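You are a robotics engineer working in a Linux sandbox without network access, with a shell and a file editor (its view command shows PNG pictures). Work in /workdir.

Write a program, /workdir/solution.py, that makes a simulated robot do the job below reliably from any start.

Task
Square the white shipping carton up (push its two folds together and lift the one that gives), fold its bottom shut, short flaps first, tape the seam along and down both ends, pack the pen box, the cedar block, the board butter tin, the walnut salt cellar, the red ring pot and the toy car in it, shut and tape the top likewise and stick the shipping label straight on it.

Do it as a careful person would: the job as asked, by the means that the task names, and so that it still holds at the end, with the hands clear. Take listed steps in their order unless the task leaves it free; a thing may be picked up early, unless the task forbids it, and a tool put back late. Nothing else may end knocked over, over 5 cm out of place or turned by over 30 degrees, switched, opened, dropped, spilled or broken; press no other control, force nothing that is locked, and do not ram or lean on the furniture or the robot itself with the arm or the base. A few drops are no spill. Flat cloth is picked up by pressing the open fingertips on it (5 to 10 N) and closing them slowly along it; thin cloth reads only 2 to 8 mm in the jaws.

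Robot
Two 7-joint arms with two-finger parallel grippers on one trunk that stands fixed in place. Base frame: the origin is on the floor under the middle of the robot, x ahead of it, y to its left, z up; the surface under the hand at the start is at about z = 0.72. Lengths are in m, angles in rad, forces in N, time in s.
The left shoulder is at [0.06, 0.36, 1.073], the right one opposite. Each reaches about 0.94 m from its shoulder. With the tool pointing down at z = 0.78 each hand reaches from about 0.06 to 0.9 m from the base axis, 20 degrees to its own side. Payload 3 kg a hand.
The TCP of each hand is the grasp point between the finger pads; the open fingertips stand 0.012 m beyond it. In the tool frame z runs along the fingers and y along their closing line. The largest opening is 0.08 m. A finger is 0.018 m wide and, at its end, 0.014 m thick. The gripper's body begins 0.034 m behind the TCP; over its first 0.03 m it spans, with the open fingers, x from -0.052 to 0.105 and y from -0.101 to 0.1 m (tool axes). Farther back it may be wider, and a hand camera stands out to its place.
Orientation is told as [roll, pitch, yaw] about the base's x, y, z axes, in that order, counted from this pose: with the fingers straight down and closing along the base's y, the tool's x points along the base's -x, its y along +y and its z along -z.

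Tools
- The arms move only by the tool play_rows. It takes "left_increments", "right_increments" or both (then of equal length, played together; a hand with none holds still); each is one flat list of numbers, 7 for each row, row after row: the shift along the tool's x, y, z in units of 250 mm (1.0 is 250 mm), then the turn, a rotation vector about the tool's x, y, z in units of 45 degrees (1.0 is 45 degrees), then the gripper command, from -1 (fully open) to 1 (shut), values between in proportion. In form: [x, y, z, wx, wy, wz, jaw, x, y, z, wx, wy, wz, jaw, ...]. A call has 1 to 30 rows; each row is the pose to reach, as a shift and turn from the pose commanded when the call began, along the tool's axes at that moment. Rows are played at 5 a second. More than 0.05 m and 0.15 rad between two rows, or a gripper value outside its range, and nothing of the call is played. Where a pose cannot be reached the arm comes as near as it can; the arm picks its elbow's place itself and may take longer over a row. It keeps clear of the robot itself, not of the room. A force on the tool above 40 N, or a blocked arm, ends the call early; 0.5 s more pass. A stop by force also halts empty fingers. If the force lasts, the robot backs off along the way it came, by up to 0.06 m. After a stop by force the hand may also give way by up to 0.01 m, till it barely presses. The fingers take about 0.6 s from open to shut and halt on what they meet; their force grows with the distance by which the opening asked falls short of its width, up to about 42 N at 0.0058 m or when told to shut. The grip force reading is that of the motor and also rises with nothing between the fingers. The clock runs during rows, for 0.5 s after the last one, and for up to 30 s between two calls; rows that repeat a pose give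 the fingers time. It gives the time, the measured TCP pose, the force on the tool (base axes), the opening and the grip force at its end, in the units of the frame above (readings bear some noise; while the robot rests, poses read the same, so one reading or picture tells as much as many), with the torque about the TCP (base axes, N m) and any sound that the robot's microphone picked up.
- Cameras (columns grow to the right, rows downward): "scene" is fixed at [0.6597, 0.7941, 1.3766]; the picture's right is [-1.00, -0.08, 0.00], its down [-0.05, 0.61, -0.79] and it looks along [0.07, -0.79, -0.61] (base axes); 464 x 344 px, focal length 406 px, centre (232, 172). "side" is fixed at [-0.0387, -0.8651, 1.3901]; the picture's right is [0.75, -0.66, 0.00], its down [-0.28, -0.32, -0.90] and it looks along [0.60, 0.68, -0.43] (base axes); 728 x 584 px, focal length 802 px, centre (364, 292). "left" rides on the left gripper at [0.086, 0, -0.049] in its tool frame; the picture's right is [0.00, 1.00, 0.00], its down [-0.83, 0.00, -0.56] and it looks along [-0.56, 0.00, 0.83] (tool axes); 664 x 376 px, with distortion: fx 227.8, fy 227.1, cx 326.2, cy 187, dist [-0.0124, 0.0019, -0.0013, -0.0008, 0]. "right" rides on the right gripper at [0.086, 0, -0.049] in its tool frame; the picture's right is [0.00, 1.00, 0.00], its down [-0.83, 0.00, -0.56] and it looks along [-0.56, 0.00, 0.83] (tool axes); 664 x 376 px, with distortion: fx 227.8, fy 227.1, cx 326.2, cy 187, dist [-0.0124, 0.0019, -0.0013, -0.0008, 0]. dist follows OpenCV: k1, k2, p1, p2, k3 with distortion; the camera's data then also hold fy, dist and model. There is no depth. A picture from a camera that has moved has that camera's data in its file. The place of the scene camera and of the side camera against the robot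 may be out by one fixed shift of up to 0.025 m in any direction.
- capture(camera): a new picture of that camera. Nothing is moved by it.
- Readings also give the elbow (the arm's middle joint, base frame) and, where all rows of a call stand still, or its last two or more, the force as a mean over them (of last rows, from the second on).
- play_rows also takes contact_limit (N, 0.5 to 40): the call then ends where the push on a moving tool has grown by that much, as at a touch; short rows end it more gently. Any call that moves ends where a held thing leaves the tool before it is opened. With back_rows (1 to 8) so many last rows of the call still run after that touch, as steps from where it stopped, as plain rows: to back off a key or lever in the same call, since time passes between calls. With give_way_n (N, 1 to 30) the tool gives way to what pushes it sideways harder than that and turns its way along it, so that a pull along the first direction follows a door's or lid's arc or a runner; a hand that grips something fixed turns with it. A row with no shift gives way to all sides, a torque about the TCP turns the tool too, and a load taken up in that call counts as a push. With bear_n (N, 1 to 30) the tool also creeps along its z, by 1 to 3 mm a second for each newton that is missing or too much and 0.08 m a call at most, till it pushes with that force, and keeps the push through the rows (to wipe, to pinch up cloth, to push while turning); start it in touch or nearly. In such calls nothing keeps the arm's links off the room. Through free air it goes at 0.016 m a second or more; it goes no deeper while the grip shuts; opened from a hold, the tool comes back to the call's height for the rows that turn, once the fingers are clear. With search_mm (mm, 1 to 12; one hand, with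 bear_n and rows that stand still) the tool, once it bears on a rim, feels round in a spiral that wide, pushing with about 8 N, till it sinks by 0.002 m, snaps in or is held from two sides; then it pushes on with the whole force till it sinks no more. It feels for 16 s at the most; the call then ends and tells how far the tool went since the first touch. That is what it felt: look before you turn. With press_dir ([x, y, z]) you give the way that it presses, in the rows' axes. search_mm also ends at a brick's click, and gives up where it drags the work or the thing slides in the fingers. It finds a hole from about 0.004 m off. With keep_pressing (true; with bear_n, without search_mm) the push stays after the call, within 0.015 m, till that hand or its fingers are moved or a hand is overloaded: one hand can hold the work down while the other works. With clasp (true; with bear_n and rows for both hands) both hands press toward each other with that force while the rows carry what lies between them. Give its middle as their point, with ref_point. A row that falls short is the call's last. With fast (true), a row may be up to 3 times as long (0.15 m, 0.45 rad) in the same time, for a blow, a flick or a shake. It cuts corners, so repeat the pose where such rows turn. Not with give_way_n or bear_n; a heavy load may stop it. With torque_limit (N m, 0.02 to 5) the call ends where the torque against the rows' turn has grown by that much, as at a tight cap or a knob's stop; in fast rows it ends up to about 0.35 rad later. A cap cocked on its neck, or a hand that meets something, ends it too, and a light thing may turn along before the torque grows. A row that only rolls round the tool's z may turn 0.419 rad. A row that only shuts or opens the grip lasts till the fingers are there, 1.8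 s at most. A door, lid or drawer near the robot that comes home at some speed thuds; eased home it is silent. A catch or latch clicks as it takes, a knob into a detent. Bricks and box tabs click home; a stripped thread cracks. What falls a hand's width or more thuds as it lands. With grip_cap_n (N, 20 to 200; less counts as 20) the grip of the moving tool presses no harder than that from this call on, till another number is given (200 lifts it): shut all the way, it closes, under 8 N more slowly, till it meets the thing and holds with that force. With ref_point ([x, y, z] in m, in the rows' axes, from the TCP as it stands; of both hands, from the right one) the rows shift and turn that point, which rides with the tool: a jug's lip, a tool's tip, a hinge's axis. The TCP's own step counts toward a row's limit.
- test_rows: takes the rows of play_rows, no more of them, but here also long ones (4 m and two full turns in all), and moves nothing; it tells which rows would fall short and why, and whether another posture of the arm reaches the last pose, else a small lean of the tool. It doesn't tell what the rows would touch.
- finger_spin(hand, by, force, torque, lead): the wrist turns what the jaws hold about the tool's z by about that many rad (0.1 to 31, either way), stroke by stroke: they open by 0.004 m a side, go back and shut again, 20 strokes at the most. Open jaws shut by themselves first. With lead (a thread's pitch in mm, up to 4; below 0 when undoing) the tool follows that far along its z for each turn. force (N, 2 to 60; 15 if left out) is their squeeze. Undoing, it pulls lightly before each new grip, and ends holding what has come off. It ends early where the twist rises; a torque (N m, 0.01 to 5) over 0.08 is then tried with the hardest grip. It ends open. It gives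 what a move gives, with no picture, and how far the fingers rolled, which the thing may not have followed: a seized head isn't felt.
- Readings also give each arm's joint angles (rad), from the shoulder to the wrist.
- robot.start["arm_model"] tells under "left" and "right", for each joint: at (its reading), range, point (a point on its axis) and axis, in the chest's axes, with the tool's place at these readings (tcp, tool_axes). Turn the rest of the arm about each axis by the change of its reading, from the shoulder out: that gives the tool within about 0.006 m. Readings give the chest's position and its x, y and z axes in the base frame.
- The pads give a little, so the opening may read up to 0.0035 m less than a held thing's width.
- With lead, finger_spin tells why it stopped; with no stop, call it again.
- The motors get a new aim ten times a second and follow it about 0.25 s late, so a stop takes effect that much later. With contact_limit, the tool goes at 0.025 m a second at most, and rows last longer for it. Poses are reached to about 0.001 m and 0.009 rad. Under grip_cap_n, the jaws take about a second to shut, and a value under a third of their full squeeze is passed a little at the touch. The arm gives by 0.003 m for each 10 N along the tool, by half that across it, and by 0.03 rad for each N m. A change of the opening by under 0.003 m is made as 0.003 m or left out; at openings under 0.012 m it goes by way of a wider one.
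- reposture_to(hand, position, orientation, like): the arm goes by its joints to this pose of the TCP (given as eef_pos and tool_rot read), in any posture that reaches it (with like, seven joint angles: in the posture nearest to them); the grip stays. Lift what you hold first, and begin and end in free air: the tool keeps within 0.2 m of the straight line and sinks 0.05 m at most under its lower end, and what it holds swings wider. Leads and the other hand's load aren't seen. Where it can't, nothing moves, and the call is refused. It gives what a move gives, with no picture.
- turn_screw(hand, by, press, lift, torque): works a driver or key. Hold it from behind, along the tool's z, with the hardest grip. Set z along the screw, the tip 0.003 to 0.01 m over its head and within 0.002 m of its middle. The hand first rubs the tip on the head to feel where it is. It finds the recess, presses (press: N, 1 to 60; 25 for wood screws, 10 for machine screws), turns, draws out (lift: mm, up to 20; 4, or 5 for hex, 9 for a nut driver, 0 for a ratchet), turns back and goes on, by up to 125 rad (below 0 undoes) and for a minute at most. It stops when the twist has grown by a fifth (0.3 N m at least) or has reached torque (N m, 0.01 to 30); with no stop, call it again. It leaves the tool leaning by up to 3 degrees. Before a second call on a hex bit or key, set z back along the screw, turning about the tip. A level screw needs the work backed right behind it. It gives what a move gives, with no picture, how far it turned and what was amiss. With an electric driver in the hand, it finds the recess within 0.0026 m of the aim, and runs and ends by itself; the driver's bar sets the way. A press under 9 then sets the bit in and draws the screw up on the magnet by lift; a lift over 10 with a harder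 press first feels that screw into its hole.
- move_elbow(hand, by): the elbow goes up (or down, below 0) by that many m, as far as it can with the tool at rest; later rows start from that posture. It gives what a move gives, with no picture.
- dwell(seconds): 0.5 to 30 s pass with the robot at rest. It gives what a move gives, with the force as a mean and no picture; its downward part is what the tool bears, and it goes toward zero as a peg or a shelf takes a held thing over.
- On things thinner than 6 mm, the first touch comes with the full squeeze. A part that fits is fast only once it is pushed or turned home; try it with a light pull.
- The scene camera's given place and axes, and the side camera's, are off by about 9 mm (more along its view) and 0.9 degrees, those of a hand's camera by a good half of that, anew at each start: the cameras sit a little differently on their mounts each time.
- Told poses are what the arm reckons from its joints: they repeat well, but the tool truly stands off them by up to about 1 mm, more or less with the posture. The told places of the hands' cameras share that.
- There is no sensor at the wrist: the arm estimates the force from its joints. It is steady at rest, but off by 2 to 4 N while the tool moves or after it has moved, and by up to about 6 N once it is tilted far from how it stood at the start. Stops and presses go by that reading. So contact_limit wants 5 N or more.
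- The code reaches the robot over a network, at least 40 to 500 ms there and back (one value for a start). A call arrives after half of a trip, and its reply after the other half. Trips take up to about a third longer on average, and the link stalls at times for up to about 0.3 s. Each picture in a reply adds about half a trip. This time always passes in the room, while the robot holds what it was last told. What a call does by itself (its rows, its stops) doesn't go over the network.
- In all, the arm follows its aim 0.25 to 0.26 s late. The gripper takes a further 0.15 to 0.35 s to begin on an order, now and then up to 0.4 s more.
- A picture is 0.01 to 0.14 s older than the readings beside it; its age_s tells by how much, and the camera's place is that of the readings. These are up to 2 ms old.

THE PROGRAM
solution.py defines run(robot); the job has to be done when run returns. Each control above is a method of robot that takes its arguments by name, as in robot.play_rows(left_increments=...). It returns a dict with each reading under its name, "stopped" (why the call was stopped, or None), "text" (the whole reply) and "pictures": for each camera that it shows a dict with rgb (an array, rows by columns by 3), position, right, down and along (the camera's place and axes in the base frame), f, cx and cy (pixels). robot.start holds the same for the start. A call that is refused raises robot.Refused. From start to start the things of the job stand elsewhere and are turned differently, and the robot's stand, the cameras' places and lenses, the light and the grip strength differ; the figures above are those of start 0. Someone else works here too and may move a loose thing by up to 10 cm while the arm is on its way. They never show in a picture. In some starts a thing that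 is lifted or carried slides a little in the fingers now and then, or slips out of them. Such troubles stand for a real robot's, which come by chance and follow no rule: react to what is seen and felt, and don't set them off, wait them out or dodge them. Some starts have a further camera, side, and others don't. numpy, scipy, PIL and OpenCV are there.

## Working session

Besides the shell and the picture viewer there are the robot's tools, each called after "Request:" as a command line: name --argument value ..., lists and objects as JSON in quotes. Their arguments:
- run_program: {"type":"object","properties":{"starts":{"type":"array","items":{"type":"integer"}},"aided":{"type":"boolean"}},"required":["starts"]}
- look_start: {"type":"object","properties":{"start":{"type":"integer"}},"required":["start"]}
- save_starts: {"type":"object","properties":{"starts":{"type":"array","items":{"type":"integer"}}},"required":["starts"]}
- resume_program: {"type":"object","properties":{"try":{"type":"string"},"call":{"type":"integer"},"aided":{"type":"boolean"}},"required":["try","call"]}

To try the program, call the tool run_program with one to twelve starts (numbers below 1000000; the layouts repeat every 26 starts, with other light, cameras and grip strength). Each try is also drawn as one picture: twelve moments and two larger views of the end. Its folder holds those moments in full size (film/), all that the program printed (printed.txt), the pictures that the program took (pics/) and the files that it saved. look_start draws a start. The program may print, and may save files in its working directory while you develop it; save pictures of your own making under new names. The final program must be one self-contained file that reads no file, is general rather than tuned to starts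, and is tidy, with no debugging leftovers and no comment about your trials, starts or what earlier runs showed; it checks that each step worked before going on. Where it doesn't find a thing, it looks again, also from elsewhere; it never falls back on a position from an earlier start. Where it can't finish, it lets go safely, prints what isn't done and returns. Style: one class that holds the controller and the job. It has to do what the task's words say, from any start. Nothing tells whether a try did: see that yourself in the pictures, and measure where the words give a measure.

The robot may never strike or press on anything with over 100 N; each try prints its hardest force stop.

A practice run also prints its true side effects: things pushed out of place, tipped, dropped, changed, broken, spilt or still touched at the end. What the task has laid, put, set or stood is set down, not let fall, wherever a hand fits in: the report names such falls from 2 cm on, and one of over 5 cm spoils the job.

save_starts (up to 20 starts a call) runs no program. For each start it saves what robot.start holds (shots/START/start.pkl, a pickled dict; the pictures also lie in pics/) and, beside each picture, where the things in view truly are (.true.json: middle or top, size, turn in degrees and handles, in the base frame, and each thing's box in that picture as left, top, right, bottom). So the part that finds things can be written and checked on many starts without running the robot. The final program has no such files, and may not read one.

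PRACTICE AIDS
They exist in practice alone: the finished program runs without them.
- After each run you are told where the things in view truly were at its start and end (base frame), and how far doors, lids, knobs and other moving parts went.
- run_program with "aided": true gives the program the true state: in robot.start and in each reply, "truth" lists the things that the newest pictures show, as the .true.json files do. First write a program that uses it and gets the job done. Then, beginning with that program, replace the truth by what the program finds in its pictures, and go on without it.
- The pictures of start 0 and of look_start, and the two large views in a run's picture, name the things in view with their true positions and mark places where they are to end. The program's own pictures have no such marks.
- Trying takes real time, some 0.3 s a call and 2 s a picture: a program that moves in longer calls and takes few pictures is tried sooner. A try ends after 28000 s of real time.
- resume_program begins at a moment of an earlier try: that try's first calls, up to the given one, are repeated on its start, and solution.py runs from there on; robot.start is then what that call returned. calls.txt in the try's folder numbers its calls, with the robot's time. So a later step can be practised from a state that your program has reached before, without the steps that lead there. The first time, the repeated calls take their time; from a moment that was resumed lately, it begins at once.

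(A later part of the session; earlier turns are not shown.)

View /workdir/v/m.png

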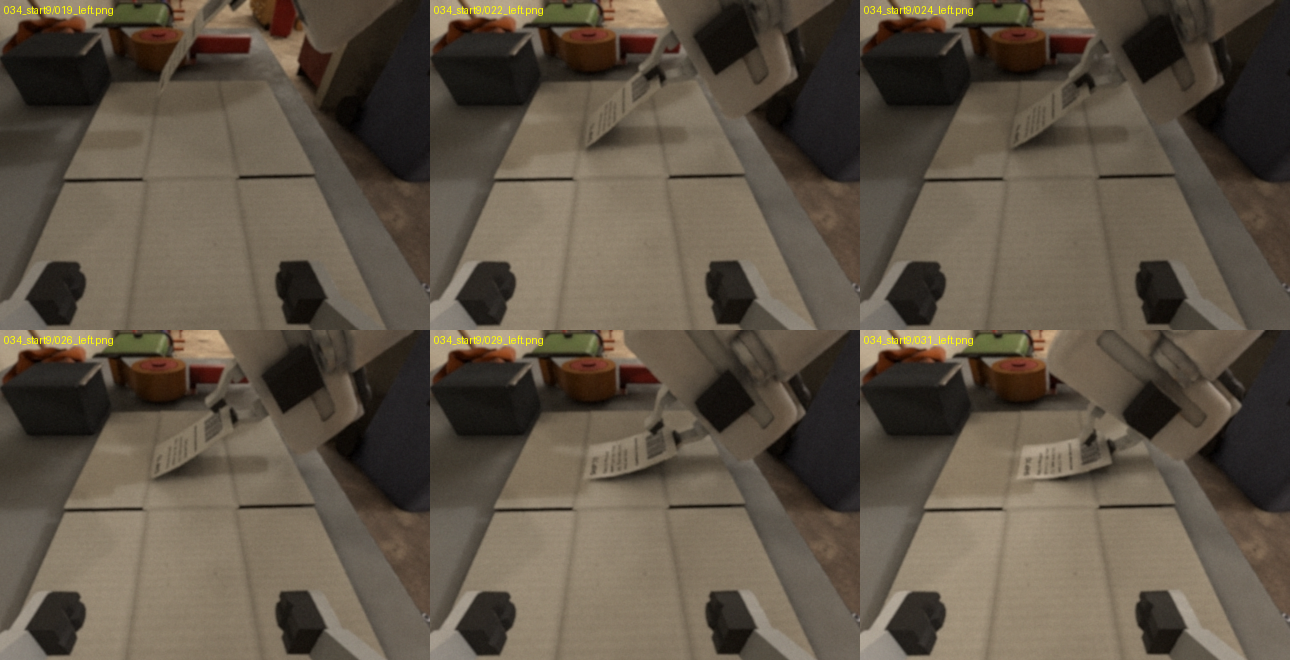

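```bash
cd /workdir; ls; wc -l src/*
```

```text
__pycache__
build.py
dev
mk.sh
mont.py
pics
runs
shots
solution.py
src
start0
v
  136 src/aid.py
  153 src/p0_head.py
  113 src/p1_motion.py
   48 src/p2_vision.py
  295 src/p2z_fit.py
   94 src/p3_job.py
   86 src/p4_job.py
   90 src/p5_job.py
   96 src/p6_job.py
 1111 total
```

```bash
cd /workdir; cat src/p0_head.py src/p1_motion.py
```

```text
"""Erect a flat shipping carton, tape its bottom, pack six goods, tape its top and label it.

Poses are 4 x 4 matrices in the base frame; lengths are in metres and angles in degrees.
A box frame lies on the table under the box's middle, with x along the seam.
"""
import itertools
import math
from types import SimpleNamespace

import cv2
import numpy as np
from scipy.optimize import least_squares
from scipy.spatial.transform import Rotation

X, Y, Z = np.eye(3)
DOWN = np.diag([-1.0, 1.0, -1.0])
HANDS = ("left", "right")
SIDE = {"left": 1, "right": -1}
TABLE = 0.72
SHOULDER = np.array([0.06, 0.36])  # the left one
FINGERTIP = 0.012  # beyond the TCP

# The carton: hinge lines from its middle, flap length and board thickness.
HALF_LENGTH, HALF_WIDTH = 0.122, 0.087
LONG_HINGE, SHORT_HINGE, FLAP, BOARD = 0.051, 0.047, 0.086, 0.0035
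FLAPS = [(0, -1), (1, 0), (0, 1), (-1, 0)]  # each is named by the way from the box's middle to its wall

# Where the box stands while it is shut and taped (x, y, heading): the gun's whole path is in reach there.
WORKPLACE = (0.67, -0.078, -11)

FLOOR = 0.0075  # of the upright box, above the table
BOARD_TOP = 0.015  # of the order board

# The goods in packing order: width between the jaws, height, row across the box, offset from the jaws toward that
# row's wall, the end to which it is pushed, and how far from the box's middle it ends.
GOODS = {
    "board butter tin": (0.054, 0.026, 1, 0.004, 1, 0.088),
    "walnut salt cellar": (0.055, 0.035, -1, 0.004, 1, 0.088),
    "toy car": (0.041, 0.032, 1, 0.006, -1, 0.091),
    "red ring pot": (0.042, 0.032, -1, 0.002, -1, 0.091),
    "cedar block": (0.042, 0.022, 1, 0.008, 1, 0.037),
    "pen box": (0.04, 0.024, -1, -0.026, 0, 0.015),
}

# Arm postures from which the two-handed moves stay clear of the joint limits.
POSTURES = {
    "ready": {"left": [0.2, 0.1, 0.1, 2.0, 0.0, 1.0, 0.3], "right": [0.2, 0.1, 0.1, 2.0, 0.0, 1.0, 0.3]},
    "hold flap": {"left": [0.66, 1.0, 0.32, 1.81, -2.25, 1.33, -0.44]},
    "stand up": {"left": [-0.1, 0.9, 0.5, 1.67, 1.2, 0.8, 0.2], "right": [-0.1, 0.8, 0.1, 1.7, 1.3, 1.2, 0.1]},
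    "turn over": {"left": [0.1, 1.0, 0.2, 1.1, 1.0, 1.4, -2.1], "right": [-0.4, 0.4, 0.4, 2.2, 1.5, 0.9, -2.5]},
    "label": {"right": [-0.88, 0.89, 1.0, 1.85, -2.53, 0.47, 0.33]},
}

# Where the left hand looks at the flat carton from: target x and y, azimuth, slant, distance. The right mirrors it.
CALIBRATION_VIEWS = [(0.74, 0.16, 180, 32, 0.33), (0.74, 0.06, 135, 50, 0.37), (0.70, 0.06, 90, 42, 0.35),
                     (0.68, 0.16, 135, 15, 0.34)]

# Colours as logarithms against the carton's white: lightness, red over green, green over blue, and their leeways.
TONES = {
    "red": (-0.9, 0.85, 0.12, 0.8, 0.3, 0.25), "tape": (-0.8, 0.39, 0.53, 0.8, 0.17, 0.3),
    "green": (-0.95, -0.15, 0.12, 0.8, 0.15, 0.2), "blue": (-0.6, -0.22, -0.42, 0.8, 0.2, 0.28),
    "yellow": (-0.35, 0.17, 0.95, 0.8, 0.2, 0.5), "cedar": (-0.65, 0.5, 0.22, 0.7, 0.2, 0.2),
    "walnut": (-1.25, 0.29, 0.22, 0.5, 0.15, 0.18), "maple": (-0.05, 0.14, 0.28, 0.45, 0.12, 0.12),
    "paper": (0.0, 0.0, 0.0, 0.55, 0.12, 0.14), "black": (-1.2, -0.05, -0.08, 0.6, 0.13, 0.15),
}

# The solids by which a thing is known, from the lowest: colour, length, width (0 if round), middle, bottom and top.
SOLIDS = {
    "pen box": [("green", 0.148, 0.037, 0, 0, 0, 0.025)],
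    "cedar block": [("cedar", 0.023, 0.041, 0.0235, 0, 0, 0.022), ("cedar", 0.023, 0.041, -0.0235, 0, 0, 0.022)],
    "board butter tin": [("yellow", 0.047, 0, 0, 0, 0.026, 0.026)],
    "walnut salt cellar": [("walnut", 0.051, 0, 0, 0, 0, 0.024), ("maple", 0.0545, 0, 0, 0, 0.024, 0.033)],
    "red ring pot": [("red", 0.04, 0, 0, 0, 0.004, 0.028)],
    "toy car": [("blue", 0.082, 0.025, 0, 0, 0.014, 0.018), ("blue", 0.041, 0.025, -0.0085, 0, 0.018, 0.032)],
    "tape gun": [("red", 0.129, 0.018, -0.0545, 0, 0.015, 0.042), ("tape", 0.108, 0, 0.072, 0.0265, 0.012, 0.054),
                 ("red", 0.0735, 0, 0.071, 0.0265, 0.053, 0.053)],
    "shipping label": [("black", 0.12, 0.118, 0, 0.026, 0, 0.074), ("paper", 0.076, 0.115, 0, 0, 0.0755, 0.0755)],
}


class Trouble(Exception):
    """A step did not work."""


def unit(v):
    v = np.asarray(v, float)
    return v / np.linalg.norm(v)


def sin(deg):
    return np.sin(np.radians(deg))


def cos(deg):
    return np.cos(np.radians(deg))


def turn(axis, deg):
    return Rotation.from_rotvec(unit(axis) * math.radians(deg)).as_matrix()


def frame(p=(0, 0, 0), R=np.eye(3)):
    T = np.eye(4)
    T[:3, :3], T[:3, 3] = R, p
    return T


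def on_table(x, y, yaw):
    return frame([x, y, TABLE], turn(Z, yaw))


def heading(T):
    return math.degrees(math.atan2(T[1, 0], T[0, 0]))


def wrap(deg, period=360):
    return (deg + period / 2) % period - period / 2


def shifted(T, d):
    return frame(T[:3, 3] + d, T[:3, :3])


def raised(T, h):
    return shifted(T, h * Z)


def apply(T, points):
    return np.asarray(points, float) @ T[:3, :3].T + T[:3, 3]


def aim(z, x):
    """The tool axes with the fingers along z and the camera toward x."""
    z = unit(z)
    y = unit(np.cross(z, x))
    return np.column_stack([np.cross(y, z), y, z])


def blend(A, B, t):
    w = Rotation.from_matrix(A[:3, :3].T @ B[:3, :3]).as_rotvec()
    return frame(A[:3, 3] + t * (B[:3, 3] - A[:3, 3]), A[:3, :3] @ Rotation.from_rotvec(w * t).as_matrix())


def apart(A, B):
    """Distance and angle between two poses."""
    angle = Rotation.from_matrix(A[:3, :3].T @ B[:3, :3]).magnitude()
    return np.linalg.norm(A[:3, 3] - B[:3, 3]), math.degrees(angle)


HAND_CAMERA = frame([0.086, 0, -0.049], np.column_stack([Y, -unit([0.83, 0, 0.56]), unit([-0.56, 0, 0.83])]))
PARKED = {"left": frame([0.52, 0.28, 1.06], DOWN), "right": frame([0.52, -0.40, 1.06], DOWN)}


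class CartonPacker:
    """The controller of both arms and the packing job."""

    def __init__(self, robot):
        self.robot = robot
        self.readings = dict(robot.start)
        self.aimed = {hand: self.pose(hand) for hand in HANDS}
        self.opening = {hand: 0.08 for hand in HANDS}
        self.sounds = []
        self.correction = {hand: np.eye(4) for hand in HANDS}
        self.white = {}

    # ------------------------------------------------------------------ motion

    def call(self, control, **arguments):
        try:
            reply = getattr(self.robot, control)(**arguments)
        except self.robot.Refused as refusal:
            raise Trouble(f"{control} was refused: {refusal}") from refusal
        self.readings.update(reply)
        self.sounds += [line for line in reply["text"].splitlines() if line.startswith("heard")]
        return reply

    def pose(self, hand):
        R = Rotation.from_euler("xyz", self.readings[hand + "_tool_rot"]).as_matrix() @ DOWN
        return frame(self.readings[hand + "_eef_pos"], R)

    def force(self, hand):
        return np.array(self.readings[hand + "_wrist_force"])

    def gap(self, hand):
        return self.readings[hand + "_finger_gap"]

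    def play(self, rows, **options):
        """Play rows of (pose, opening) for each hand. Returns why they ended early, or None."""
        count = len(next(iter(rows.values())))
        for first in range(0, count, 30):
            arguments = {}
            for hand, path in rows.items():
                start, numbers = np.linalg.inv(self.aimed[hand]), []
                for T, opening in path[first:first + 30]:
                    step = start @ T
                    numbers += [*(step[:3, 3] / 0.25), *(Rotation.from_matrix(step[:3, :3]).as_rotvec() * 4 / math.pi),
                                np.clip(1 - opening / 0.04, -1, 1)]
                    self.aimed[hand], self.opening[hand] = T, opening
                arguments[hand + "_increments"] = [float(n) for n in numbers]
            stop = self.call("play_rows", **arguments, **options)["stopped"]
            for hand in rows:
                distance, angle = apart(self.aimed[hand], self.pose(hand))
                if stop or distance > 0.006 + 0.0007 * np.linalg.norm(self.force(hand)) or angle > 9:
                    self.aimed[hand] = self.pose(hand)
                    stop = stop or f"the {hand} hand fell short by {distance:.3f} m and {angle:.0f} degrees"
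            if stop:
                return stop
        return None

    def attempt(self, left=None, right=None, pace=0.045, twist=8.0, **options):
        """Take the hands in step through waypoints: each a pose, or a pose with the opening to have there."""
        ways = {hand: way if isinstance(way, list) else [way]
                for hand, way in zip(HANDS, (left, right)) if way is not None}
        rows = {hand: [(self.aimed[hand], self.opening[hand])] for hand in ways}
        for leg in range(max(map(len, ways.values()))):
            goals, count = {}, 1
            for hand, way in ways.items():
                goal = way[min(leg, len(way) - 1)]
                goals[hand] = goal if isinstance(goal, tuple) else (goal, rows[hand][-1][1])
                distance, angle = apart(rows[hand][-1][0], goals[hand][0])
                count = max(count, math.ceil(distance / pace), math.ceil(angle / twist))
            for hand, (T, opening) in goals.items():
                T0, opening0 = rows[hand][-1]
                rows[hand] += [(blend(T0, T, t), opening0 + t * (opening - opening0))
                               for t in np.arange(1, count + 1) / count]
        return self.play({hand: path[1:] for hand, path in rows.items()}, **options)

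    def move(self, left=None, right=None, **options):
        stop = self.attempt(left, right, **options)
        if stop:
            raise Trouble(stop)

    def travel(self, left=None, right=None, **options):
        """A move that begins in free air, where the hands stand just as they were told."""
        for hand, way in zip(HANDS, (left, right)):
            distance, angle = apart(self.aimed[hand], self.pose(hand))
            if way is not None and (distance > 0.003 or angle > 2.5):
                self.aimed[hand] = self.pose(hand)
        self.move(left, right, **options)

    def grip(self, hand, opening, **options):
        self.play({hand: [(self.aimed[hand], opening)] * 2}, **options)
        return self.gap(hand)

    def reposture(self, hand, T, posture):
        angles = Rotation.from_matrix(T[:3, :3] @ DOWN).as_euler("xyz")
        stop = self.call("reposture_to", hand=hand, position=T[:3, 3].tolist(), orientation=angles.tolist(),
                         like=POSTURES[posture][hand])["stopped"]
        self.aimed[hand] = self.pose(hand) if stop else T
        if stop:
            raise Trouble(stop)

    def rise(self, *hands, height=1.05):
        self.travel(**{hand: raised(self.aimed[hand], max(0.0, height - self.aimed[hand][2, 3])) for hand in hands})

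    def park(self, *hands):
        """Straight up, then out of the other hand's way with open jaws."""
        self.travel(**{hand: [raised(self.aimed[hand], max(0.0, 1.05 - self.aimed[hand][2, 3])), (PARKED[hand], 0.08)]
                       for hand in hands})

    def reset(self, *hands):
        """Park the hands with their arms in the usual posture."""
        for hand in hands:
            self.rise(hand)
            self.reposture(hand, PARKED[hand], "ready")
```

```bash
cd /workdir; cat src/p2_vision.py src/p2z_fit.py
```

```text
    # ------------------------------------------------------------------ cameras

    def make_view(self, hand, picture):
        """An undistorted picture with its camera's pose, as told and as corrected."""
        K = np.array([[picture["f"], 0, picture["cx"]], [0, picture.get("fy", picture["f"]), picture["cy"]], [0, 0, 1]])
        rgb = np.ascontiguousarray(picture["rgb"], np.uint8)
        maps = cv2.initUndistortRectifyMap(K, np.array(picture.get("dist", [0] * 5), float), None, K,
                                           rgb.shape[1::-1], cv2.CV_32FC1)
        axes = np.column_stack([picture["right"], picture["down"], picture["along"]])
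        told = frame(picture["position"], Rotation.from_matrix(axes).as_matrix())
        rgb = cv2.remap(rgb, *maps, cv2.INTER_CUBIC, borderMode=cv2.BORDER_REPLICATE)
        r, g, b = np.log(rgb.astype(np.float32) + 12).transpose(2, 0, 1)
        return SimpleNamespace(rgb=rgb, tones=np.dstack([(r + g + b) / 3, r - g, g - b]), slopes={}, K=K, hand=hand,
                               told=told, pose=told @ self.correction[hand], clear=self.clear_part(K, rgb.shape[:2]))

    @staticmethod
    def clear_part(K, shape):
        """1 where neither the open fingers nor the border spoil a hand camera's picture."""
        clear = np.pad(np.ones((shape[0] - 8, shape[1] - 8), np.float32), 4)
        for side in (1, -1):
            corners = [[x, side * y, z] for z, wide, thick in ((0.016, 0.014, 0.059), (-0.03, 0.02, 0.072))
                       for x in (-wide, wide) for y in (0.035, thick)]
            local = apply(np.linalg.inv(HAND_CAMERA), corners)
            cv2.fillConvexPoly(clear, cv2.convexHull(((local / local[:, 2:]) @ K.T)[:, :2].astype(np.int32)), 0)
        return clear

    def capture(self, hand):
        return self.make_view(hand, self.call("capture", camera=hand)["pictures"][hand])

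    def look(self, *hands):
        """Let the hands come to rest and take a picture with each."""
        self.play({hand: [(self.aimed[hand], self.opening[hand])] for hand in hands})
        return [self.capture(hand) for hand in hands]

    @staticmethod
    def viewpoint(target, azimuth, slant, distance):
        """The tool pose whose camera looks at the target from that azimuth and slant from the vertical."""
        out = turn(Z, azimuth) @ X
        along, right = -(out * sin(slant) + Z * cos(slant)), np.cross(out, Z)
        camera = frame(np.asarray(target) - distance * along, np.column_stack([right, np.cross(along, right), along]))
        return camera @ np.linalg.inv(HAND_CAMERA)

    def view_box(self):
        target = self.box[:3, 3] + Z * (self.deck - 0.01)
        self.rise(*HANDS)
        self.travel(**{hand: (self.viewpoint(target, 122 * SIDE[hand], 48, 0.38), 0.08) for hand in HANDS})
        return self.look(*HANDS)

    # ------------------------------------------------------------------ fitting outlines to pictures
    # An outline is a function of parameters (x, y, heading, ...) and of the camera's place. It gives points on a
    # thing's edges, the edges' directions, the directions into their faces and which points are in sight.

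    @staticmethod
    def project(view, points):
        local = (points - view.pose[:3, 3]) @ view.pose[:3, :3]
        return (local / np.maximum(local[..., 2:], 1e-3)) @ view.K.T[:, :2]

    @staticmethod
    def sample(image, pixels):
        """The image at these pixels, zero outside it."""
        flat = pixels.reshape(-1, 2).astype(np.float32)
        flat = np.pad(flat, ((0, -len(flat) % 4096), (0, 0))).reshape(-1, 4096, 2)
        values = cv2.remap(image, flat[..., 0], flat[..., 1], cv2.INTER_LINEAR)
        return values.reshape(-1, *image.shape[2:])[:pixels.size // 2].reshape(pixels.shape[:-1] + image.shape[2:])

    @staticmethod
    def slopes(view, blur):
        """Gradients of brightness and of two colour contrasts, across and down the picture."""
        if blur not in view.slopes:
            tones = cv2.GaussianBlur(view.tones @ np.float32([[1, 0, 0], [0, 1.5, 1.5], [0, 1.5, 0]]), (0, 0), blur)
            view.slopes[blur] = [cv2.Sobel(tones, -1, dx, 1 - dx) * view.clear[..., None] * (0.3 + 0.25 * blur) / 2
                                 for dx in (1, 0)]
        return view.slopes[blur]

    def normals(self, view, points, along, inward):
        """Pixels of edge points, and the edges' outward normals in the picture."""
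        pixels = self.project(view, points)
        normal = (self.project(view, points + 0.001 * along) - pixels)[..., ::-1] * [1, -1]
        normal /= np.linalg.norm(normal, axis=-1, keepdims=True) + 1e-9
        inside = np.sum((self.project(view, points + 0.001 * inward) - pixels) * normal, -1, keepdims=True)
        return pixels, np.where(inside > 0, -normal, normal)

    def contrast(self, view, blur, pixels, normal):
        """How plain an edge with that normal is at these pixels; one that is brighter inside counts more."""
        gx, gy = (self.sample(slope, pixels) for slope in self.slopes(view, blur))
        across = gx * normal[..., :1] + gy * normal[..., 1:]
        along = gx * normal[..., 1:] - gy * normal[..., :1]
        across[..., 0] *= np.where(across[..., 0] > 0, 0.6, 1)
        return np.maximum(np.linalg.norm(across, axis=-1) - np.linalg.norm(along, axis=-1), 0)

    def in_sight(self, view, outline, p):
        points, along, inward, visible = outline(p, view.pose[:3, 3])
        index = np.flatnonzero(visible & (self.sample(view.clear, self.project(view, points)) > 0.99))
        return index, points[index], along[index], inward[index]

    def search(self, views, outline, p, shift, swing, step=0.004):
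        """The best of all shifts and turns of an outline on the table, as parameters."""
        moves = np.array(list(itertools.product(np.arange(-shift, shift + step / 2, step), repeat=2)))
        turns = np.arange(-swing, swing + 1, 2.0)
        scores, middle = np.zeros((len(turns), len(moves))), np.r_[p[:2], 0]
        for view in views:
            edges = self.in_sight(view, outline, p)[1:]
            points, along, inward = (part[::1 + len(part) // 130] for part in edges)
            for k, angle in enumerate(turns):
                R = turn(Z, angle)
                turned = (points - middle) @ R.T + middle
                normal = self.normals(view, turned, along @ R.T, inward @ R.T)[1]
                pixels = self.project(view, turned + np.pad(moves, ((0, 0), (0, 1)))[:, None]).astype(np.float32)
                scores[k] += np.tanh(self.contrast(view, 1.8, pixels, normal.astype(np.float32)) / 0.12).sum(1)
        k, m = np.unravel_index(scores.argmax(), scores.shape)
        return np.r_[p[:2] + moves[m], p[2] + turns[k], p[3:]]

    def scan(self, views, outline, p, index, values):
        """The parameters with the best of these values in one place."""
        def score(value):
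            total = 0
            for view in views:
                edges = self.in_sight(view, outline, np.r_[p[:index], value, p[index + 1:]])[1:]
                total += np.sum(np.tanh(self.contrast(view, 1.2, *self.normals(view, *edges)) / 0.12) - 0.35)
            return total

        return np.r_[p[:index], max(values, key=score), p[index + 1:]]

    def snap(self, view, outline, p, reach):
        """For each edge point in sight: the nearest plain edge in the picture, its normal and a weight."""
        index, *edges = self.in_sight(view, outline, p)
        pixels, normal = self.normals(view, *edges)
        steps = np.arange(-reach, reach + 0.1, 0.25)
        probes = (pixels[:, None, None] + steps[:, None, None] * normal[:, None, None]
                  + np.array([-2.0, 0, 2])[:, None] * (normal[:, None, None, ::-1] * [1, -1]))
        strength = self.contrast(view, 0.8, probes, normal[:, None, None]).mean(2)
        best = (strength * (1 - 0.5 * (steps / reach) ** 2)).argmax(1)
        weight = np.tanh(strength[np.arange(len(best)), best] / 0.1) * (np.abs(steps[best]) < reach - 0.2)
        return index, pixels + steps[best, None] * normal, normal, weight

    def misses(self, view, outline, p, snapped):
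        index, targets, normal, weight = snapped
        return weight * np.sum((self.project(view, outline(p, view.pose[:3, 3])[0][index]) - targets) * normal, 1)

    def refine(self, views, outline, p, slack, reaches=(4, 3, 2, 2)):
        """Pull an outline onto the pictures' edges. Returns its parameters and the share of it that was seen."""
        for reach in reaches:
            snapped, start = [self.snap(view, outline, p, reach) for view in views], p
            p = least_squares(lambda q: np.concatenate([self.misses(view, outline, q, edges) for view, edges
                                                        in zip(views, snapped)] + [(q - start) / slack]),
                              p, loss="soft_l1", f_scale=0.4, x_scale=slack, max_nfev=8).x
        return p, np.mean([self.share_seen(view, outline, p, edges) for view, edges in zip(views, snapped)])

    def share_seen(self, view, outline, p, snapped):
        weight = snapped[3]
        return np.sum((weight > 0.4) & (np.abs(self.misses(view, outline, p, snapped)) < weight)) / max(len(weight), 20)

    # ------------------------------------------------------------------ seeing the carton

    @staticmethod
    def carton_outline(T, shear, upper, lower, eye):
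        """The edges of the carton's twelve panels; the flap angles follow the order of FLAPS."""
        side = 0.085 * np.array([cos(shear), sin(shear), 0])
        corners = [-0.12 * X - side, 0.12 * X - side, 0.12 * X + side, -0.12 * X + side]
        panels, drawn = [], []
        for k in range(4):
            span, hinge = corners[(k + 1) % 4] - corners[k], (SHORT_HINGE if k % 2 else LONG_HINGE) * Z
            way = unit(span)
            out = np.array([way[1], -way[0], 0])
            start = corners[k] + out * BOARD / 2
            panels.append([start - hinge, span, 2 * hinge])
            drawn.append([lower > 25, upper[k] > 25, abs(shear - 90) < 70 or k % 2 == 0, abs(shear - 90) < 70 or k % 2 == 1])
            for up, angle in ((1, upper[k]), (-1, lower)):
                panels.append([start + up * hinge + 0.003 * way, span - 0.006 * way,
                               FLAP * (up * Z * cos(angle) - out * sin(angle))])
                drawn.append([False, True, True, True])
        origin, a, b = (np.array(panels) @ T[:3, :3].T).transpose(1, 0, 2)
        origin = origin + T[:3, 3]
        normal = np.cross(a, b)
        normal /= np.linalg.norm(normal, axis=1, keepdims=True)
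        height = np.sum((eye - origin) * normal, 1)
        face = origin + normal * np.sign(height)[:, None] * BOARD / 2
        long, short = np.linspace(0.06, 0.94, 12), np.linspace(0.12, 0.88, 6)
        s = np.r_[long, long, 0 * short, 0 * short + 1]
        t = np.r_[0 * long, 0 * long + 1, short, short]
        edge = np.repeat(range(4), [12, 12, 6, 6])
        points = (face[:, None] + s[:, None] * a[:, None] + t[:, None] * b[:, None]).reshape(-1, 3)
        along = np.stack([a, a, b, b], 1)[:, edge].reshape(-1, 3)
        inward = np.stack([b, -b, a, -a], 1)[:, edge].reshape(-1, 3)
        rays = points - eye
        with np.errstate(divide="ignore", invalid="ignore"):
            depth = -height / (rays @ normal.T)
            hits = eye + depth[..., None] * rays[:, None] - origin
        hidden = (depth > 0) & (depth < 0.999) & (np.repeat(range(12), len(s))[:, None] != np.arange(12))
        for axis in (a, b):
            hidden &= np.abs(np.sum(hits * axis, 2) / np.sum(axis * axis, 1) - 0.5) < 0.53
        facing = np.abs(height) > 0.12 * np.linalg.norm(eye - origin, axis=1)
        visible = (np.array(drawn)[:, edge] & facing[:, None]).ravel() & ~hidden.any(1)
        return points, along, inward, visible

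    def lying_outline(self, p, eye):
        """The carton on its lowest wall: that wall's middle and heading, and how far the tube is open."""
        middle = [0, -0.085 * cos(p[3]), BOARD + 0.085 * sin(p[3])]
        T = on_table(*p[:3]) @ frame(middle, np.column_stack([-Y, Z, -X]))
        return self.carton_outline(T, p[3], [0] * 4, 0, eye)

    def standing_outline(self, p, eye):
        """The standing box: its middle and heading, its corner angle and its four upper flaps."""
        T = raised(on_table(*p[:3]), self.deck - LONG_HINGE)
        return self.carton_outline(T, p[3], p[4:], 0 if self.deck > 0.15 else 90, eye)


    def fit_carton(self, views, outline, p, angles, slack):
        """Fit the carton near where it is expected, else anywhere around; angles lists the values to try."""
        for shift, swing, step in ((0.024, 6, 0.004), (0.12, 30, 0.006)):
            q = self.search(views, outline, p, shift, swing, step)
            for _ in range(2):
                q = self.refine(views, outline, q, np.r_[slack[:3], np.full(len(p) - 3, 0.5)], (5, 4))[0]
                for index, values in angles.items():
                    q = self.scan(views, outline, q, index, values)
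            q, share = self.refine(views, outline, q, slack)
            self.dbg2(q, share)
            if share > 0.55:
                return q
        raise Trouble("the carton cannot be seen")

    def see_tube(self, views, angles):
        p = np.r_[self.tube[:2, 3], heading(self.tube), self.shear]
        p = self.fit_carton(views, self.lying_outline, p, {3: angles}, np.array([0.01, 0.01, 3, 5]))
        self.tube, self.shear = on_table(*p[:3]), p[3]

    def see_box(self, views):
        p = np.r_[self.box[:2, 3], heading(self.box), 90, [self.flaps[flap] for flap in FLAPS]]
        angles = {3: np.arange(80, 101, 2), **{index: np.arange(-12, 100, 3) for index in (4, 6, 5, 7)}}
        p = self.fit_carton(views, self.standing_outline, p, angles, np.array([0.01, 0.01, 3] + [5] * 5))
        self.box, self.shear, self.flaps = on_table(*p[:3]), p[3], dict(zip(FLAPS, p[4:]))

    def find_box(self):
        self.see_box(self.view_box())

    def calibrate(self):
        """Look at the flat carton from several sides and fit its place and the cameras' mounts to all views."""
        views = []
        self.rise(*HANDS, height=1.0)
        for x, y, azimuth, slant, distance in CALIBRATION_VIEWS:
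            self.travel(**{hand: self.viewpoint([x, side * y - 0.11, TABLE], side * azimuth, slant, distance)
                           for hand, side in SIDE.items()})
            views += self.look(*HANDS)
        self.fit_mounts(views)

    def fit_mounts(self, views):
        def mount(q):
            for hand, offset in zip(HANDS, q[4:].reshape(2, 6)):
                self.correction[hand] = frame(offset[:3], Rotation.from_rotvec(offset[3:]).as_matrix())
            for view in views:
                view.pose = view.told @ self.correction[view.hand]

        def misses(q):
            mount(q)
            return np.concatenate([self.misses(view, outline, q[:4], edges) for view, edges in zip(views, snapped)]
                                  + [50 * q[4:]])

        outline = self.lying_outline
        p = self.search(views[2:4], outline, np.array([0.72, -0.04, 0, 2]), 0.12, 24, 0.006)
        snapped = [self.snap(view, outline, self.refine([view], outline, self.search([view], outline, p, 0.015, 2, 0.003),
                                                        [0.01, 0.01, 3, 0.1])[0], 4) for view in views]
        q = np.r_[p, np.zeros(12)]
        for reach in (4, 3, 2, 2):
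            q = least_squares(misses, q, loss="cauchy", f_scale=0.5, x_scale=[0.01, 0.01, 1, 1] + [0.01] * 12,
                              max_nfev=8).x
            mount(q)
            snapped = [self.snap(view, outline, q[:4], reach) for view in views]
        self.tube, self.shear = on_table(*q[:3]), q[3]
        card = apply(self.tube, list(itertools.product(np.linspace(-0.12, 0.12, 9), np.linspace(-0.27, 0.1, 13), [0.008])))
        for hand in HANDS:
            self.white[hand] = np.median(np.concatenate([
                self.sample(view.tones, pixels)[self.sample(view.clear, pixels) > 0.99]
                for view in views if view.hand == hand for pixels in [self.project(view, card)]]), 0)
        return [self.share_seen(view, outline, q[:4], edges) for view, edges in zip(views, snapped)]

    # ------------------------------------------------------------------ seeing things by their colours

    def paint(self, view, solids, T, level, step, size):
        """One mask for each solid of a thing at T, as the camera sees it cast on a level plane."""
        eye, canvas = view.pose[:3, 3], np.zeros((2 * size + 1,) * 2, np.uint8)
        for k, (_, length, width, u, v, low, high) in enumerate(solids):
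            rim = ([(a * length / 2, b * width / 2) for a in (1, -1) for b in (1, -1)] if width
                   else [(cos(a) * length / 2, sin(a) * length / 2) for a in range(0, 360, 15)])
            rays = apply(T, [[u + a, v + b, z] for a, b in rim for z in (low, high)]) - eye
            cast = (eye + rays * (level - eye[2]) / rays[:, 2:] - T[:3, 3])[:, 1::-1] / step + size
            cv2.fillConvexPoly(canvas, cv2.convexHull(np.round(cast * 16).astype(np.int32)), k + 1, cv2.LINE_8, 4)
        return [(canvas == k + 1).astype(np.float32) for k in range(len(solids))]

    def match(self, view, solids, T, reach, turns, step):
        """The shift and turn of a thing from T at which its colours fit the picture best, and how well they do."""
        level = T[2, 3] + np.mean([solid[5:] for solid in solids])
        size = int((max(math.hypot(abs(u) + length / 2, abs(v) + (width or length) / 2) + high - low
                        for _, length, width, u, v, low, high in solids) + 0.012) / step)
        steps = int(reach / step)
        grid = np.mgrid[-size - steps:size + steps + 1, -size - steps:size + steps + 1].transpose(1, 2, 0) * step
        pixels = self.project(view, np.dstack([T[:2, 3] + grid, np.full(grid.shape[:2], level)]))
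        tones, clear = self.sample(view.tones, pixels) - self.white[view.hand], self.sample(view.clear, pixels)
        colours = {solid[0] for solid in solids}
        likeness = {colour: (clear * np.exp(-np.sum(((tones - TONES[colour][:3]) / TONES[colour][3:]) ** 4, 2))
                             ).astype(np.float32) for colour in colours}
        best = (-1, T)
        for angle in turns:
            turned = frame(T[:3, 3], turn(Z, angle) @ T[:3, :3])
            masks, score = self.paint(view, solids, turned, level, step, size), 0
            for colour in colours:
                mask = sum(mask for mask, solid in zip(masks, solids) if solid[0] == colour)
                core, halo = (cv2.GaussianBlur(mask, (0, 0), blur / step) for blur in (0.0015, 0.006))
                kernel = core - 0.7 * halo
                score = score + cv2.matchTemplate(likeness[colour], kernel / (np.sum(kernel * mask) + 1), cv2.TM_CCORR)
            i, j = np.unravel_index(score.argmax(), score.shape)
            if score[i, j] / len(colours) > best[0]:
                best = (score[i, j] / len(colours), shifted(turned, step * np.array([i - steps, j - steps, 0])))
        return best

    def spot(self, view, name, near, reach, swing):
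        """How well a thing is seen within reach and swing of a pose, and its pose."""
        solids = SOLIDS[name]
        swing *= any(width or u for _, _, width, u, *_ in solids)
        T = self.match(view, solids, near, reach, np.arange(-swing, swing + 1, 10), 0.003)[1]
        T = self.match(view, solids, T, 0.02, np.arange(-8, 9, 4) if swing else [0], 0.0015)[1]
        return self.match(view, solids, T, 0.004, np.arange(-3, 3.1, 0.75) if swing else [0], 0.0007)

    def locate(self, hand, name, area, lookouts, hover):
        """Find a thing from one of the lookouts, then from its hover pose until two looks agree."""
        for lookout in lookouts:
            self.travel(**{hand: (lookout, 0.08)})
            score, T = self.spot(self.look(hand)[0], name, area, 0.24, 180)
            for _ in range(4):
                if score < 0.4:
                    break
                self.travel(**{hand: hover(T)})
                before = T
                score, T = self.spot(self.look(hand)[0], name, before, 0.13, 180)
                self.dbg(name, score, T)
                if score >= 0.4 and np.linalg.norm(T[:3, 3] - before[:3, 3]) < 0.015:
                    return T
        raise Trouble(f"the {name} cannot be found")

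    def find_gun(self):
        self.rise("right")
        lookouts = [frame([0.70, -0.45, 1.0], DOWN), frame([0.62, -0.36, 1.08], DOWN), self.viewpoint([0.76, -0.46, TABLE], -110, 35, 0.36)]
        self.gun = self.locate("right", "tape gun", on_table(0.75, -0.45, 0), lookouts,
                               lambda T: T @ frame([-0.01, 0, 0.21], DOWN))
```

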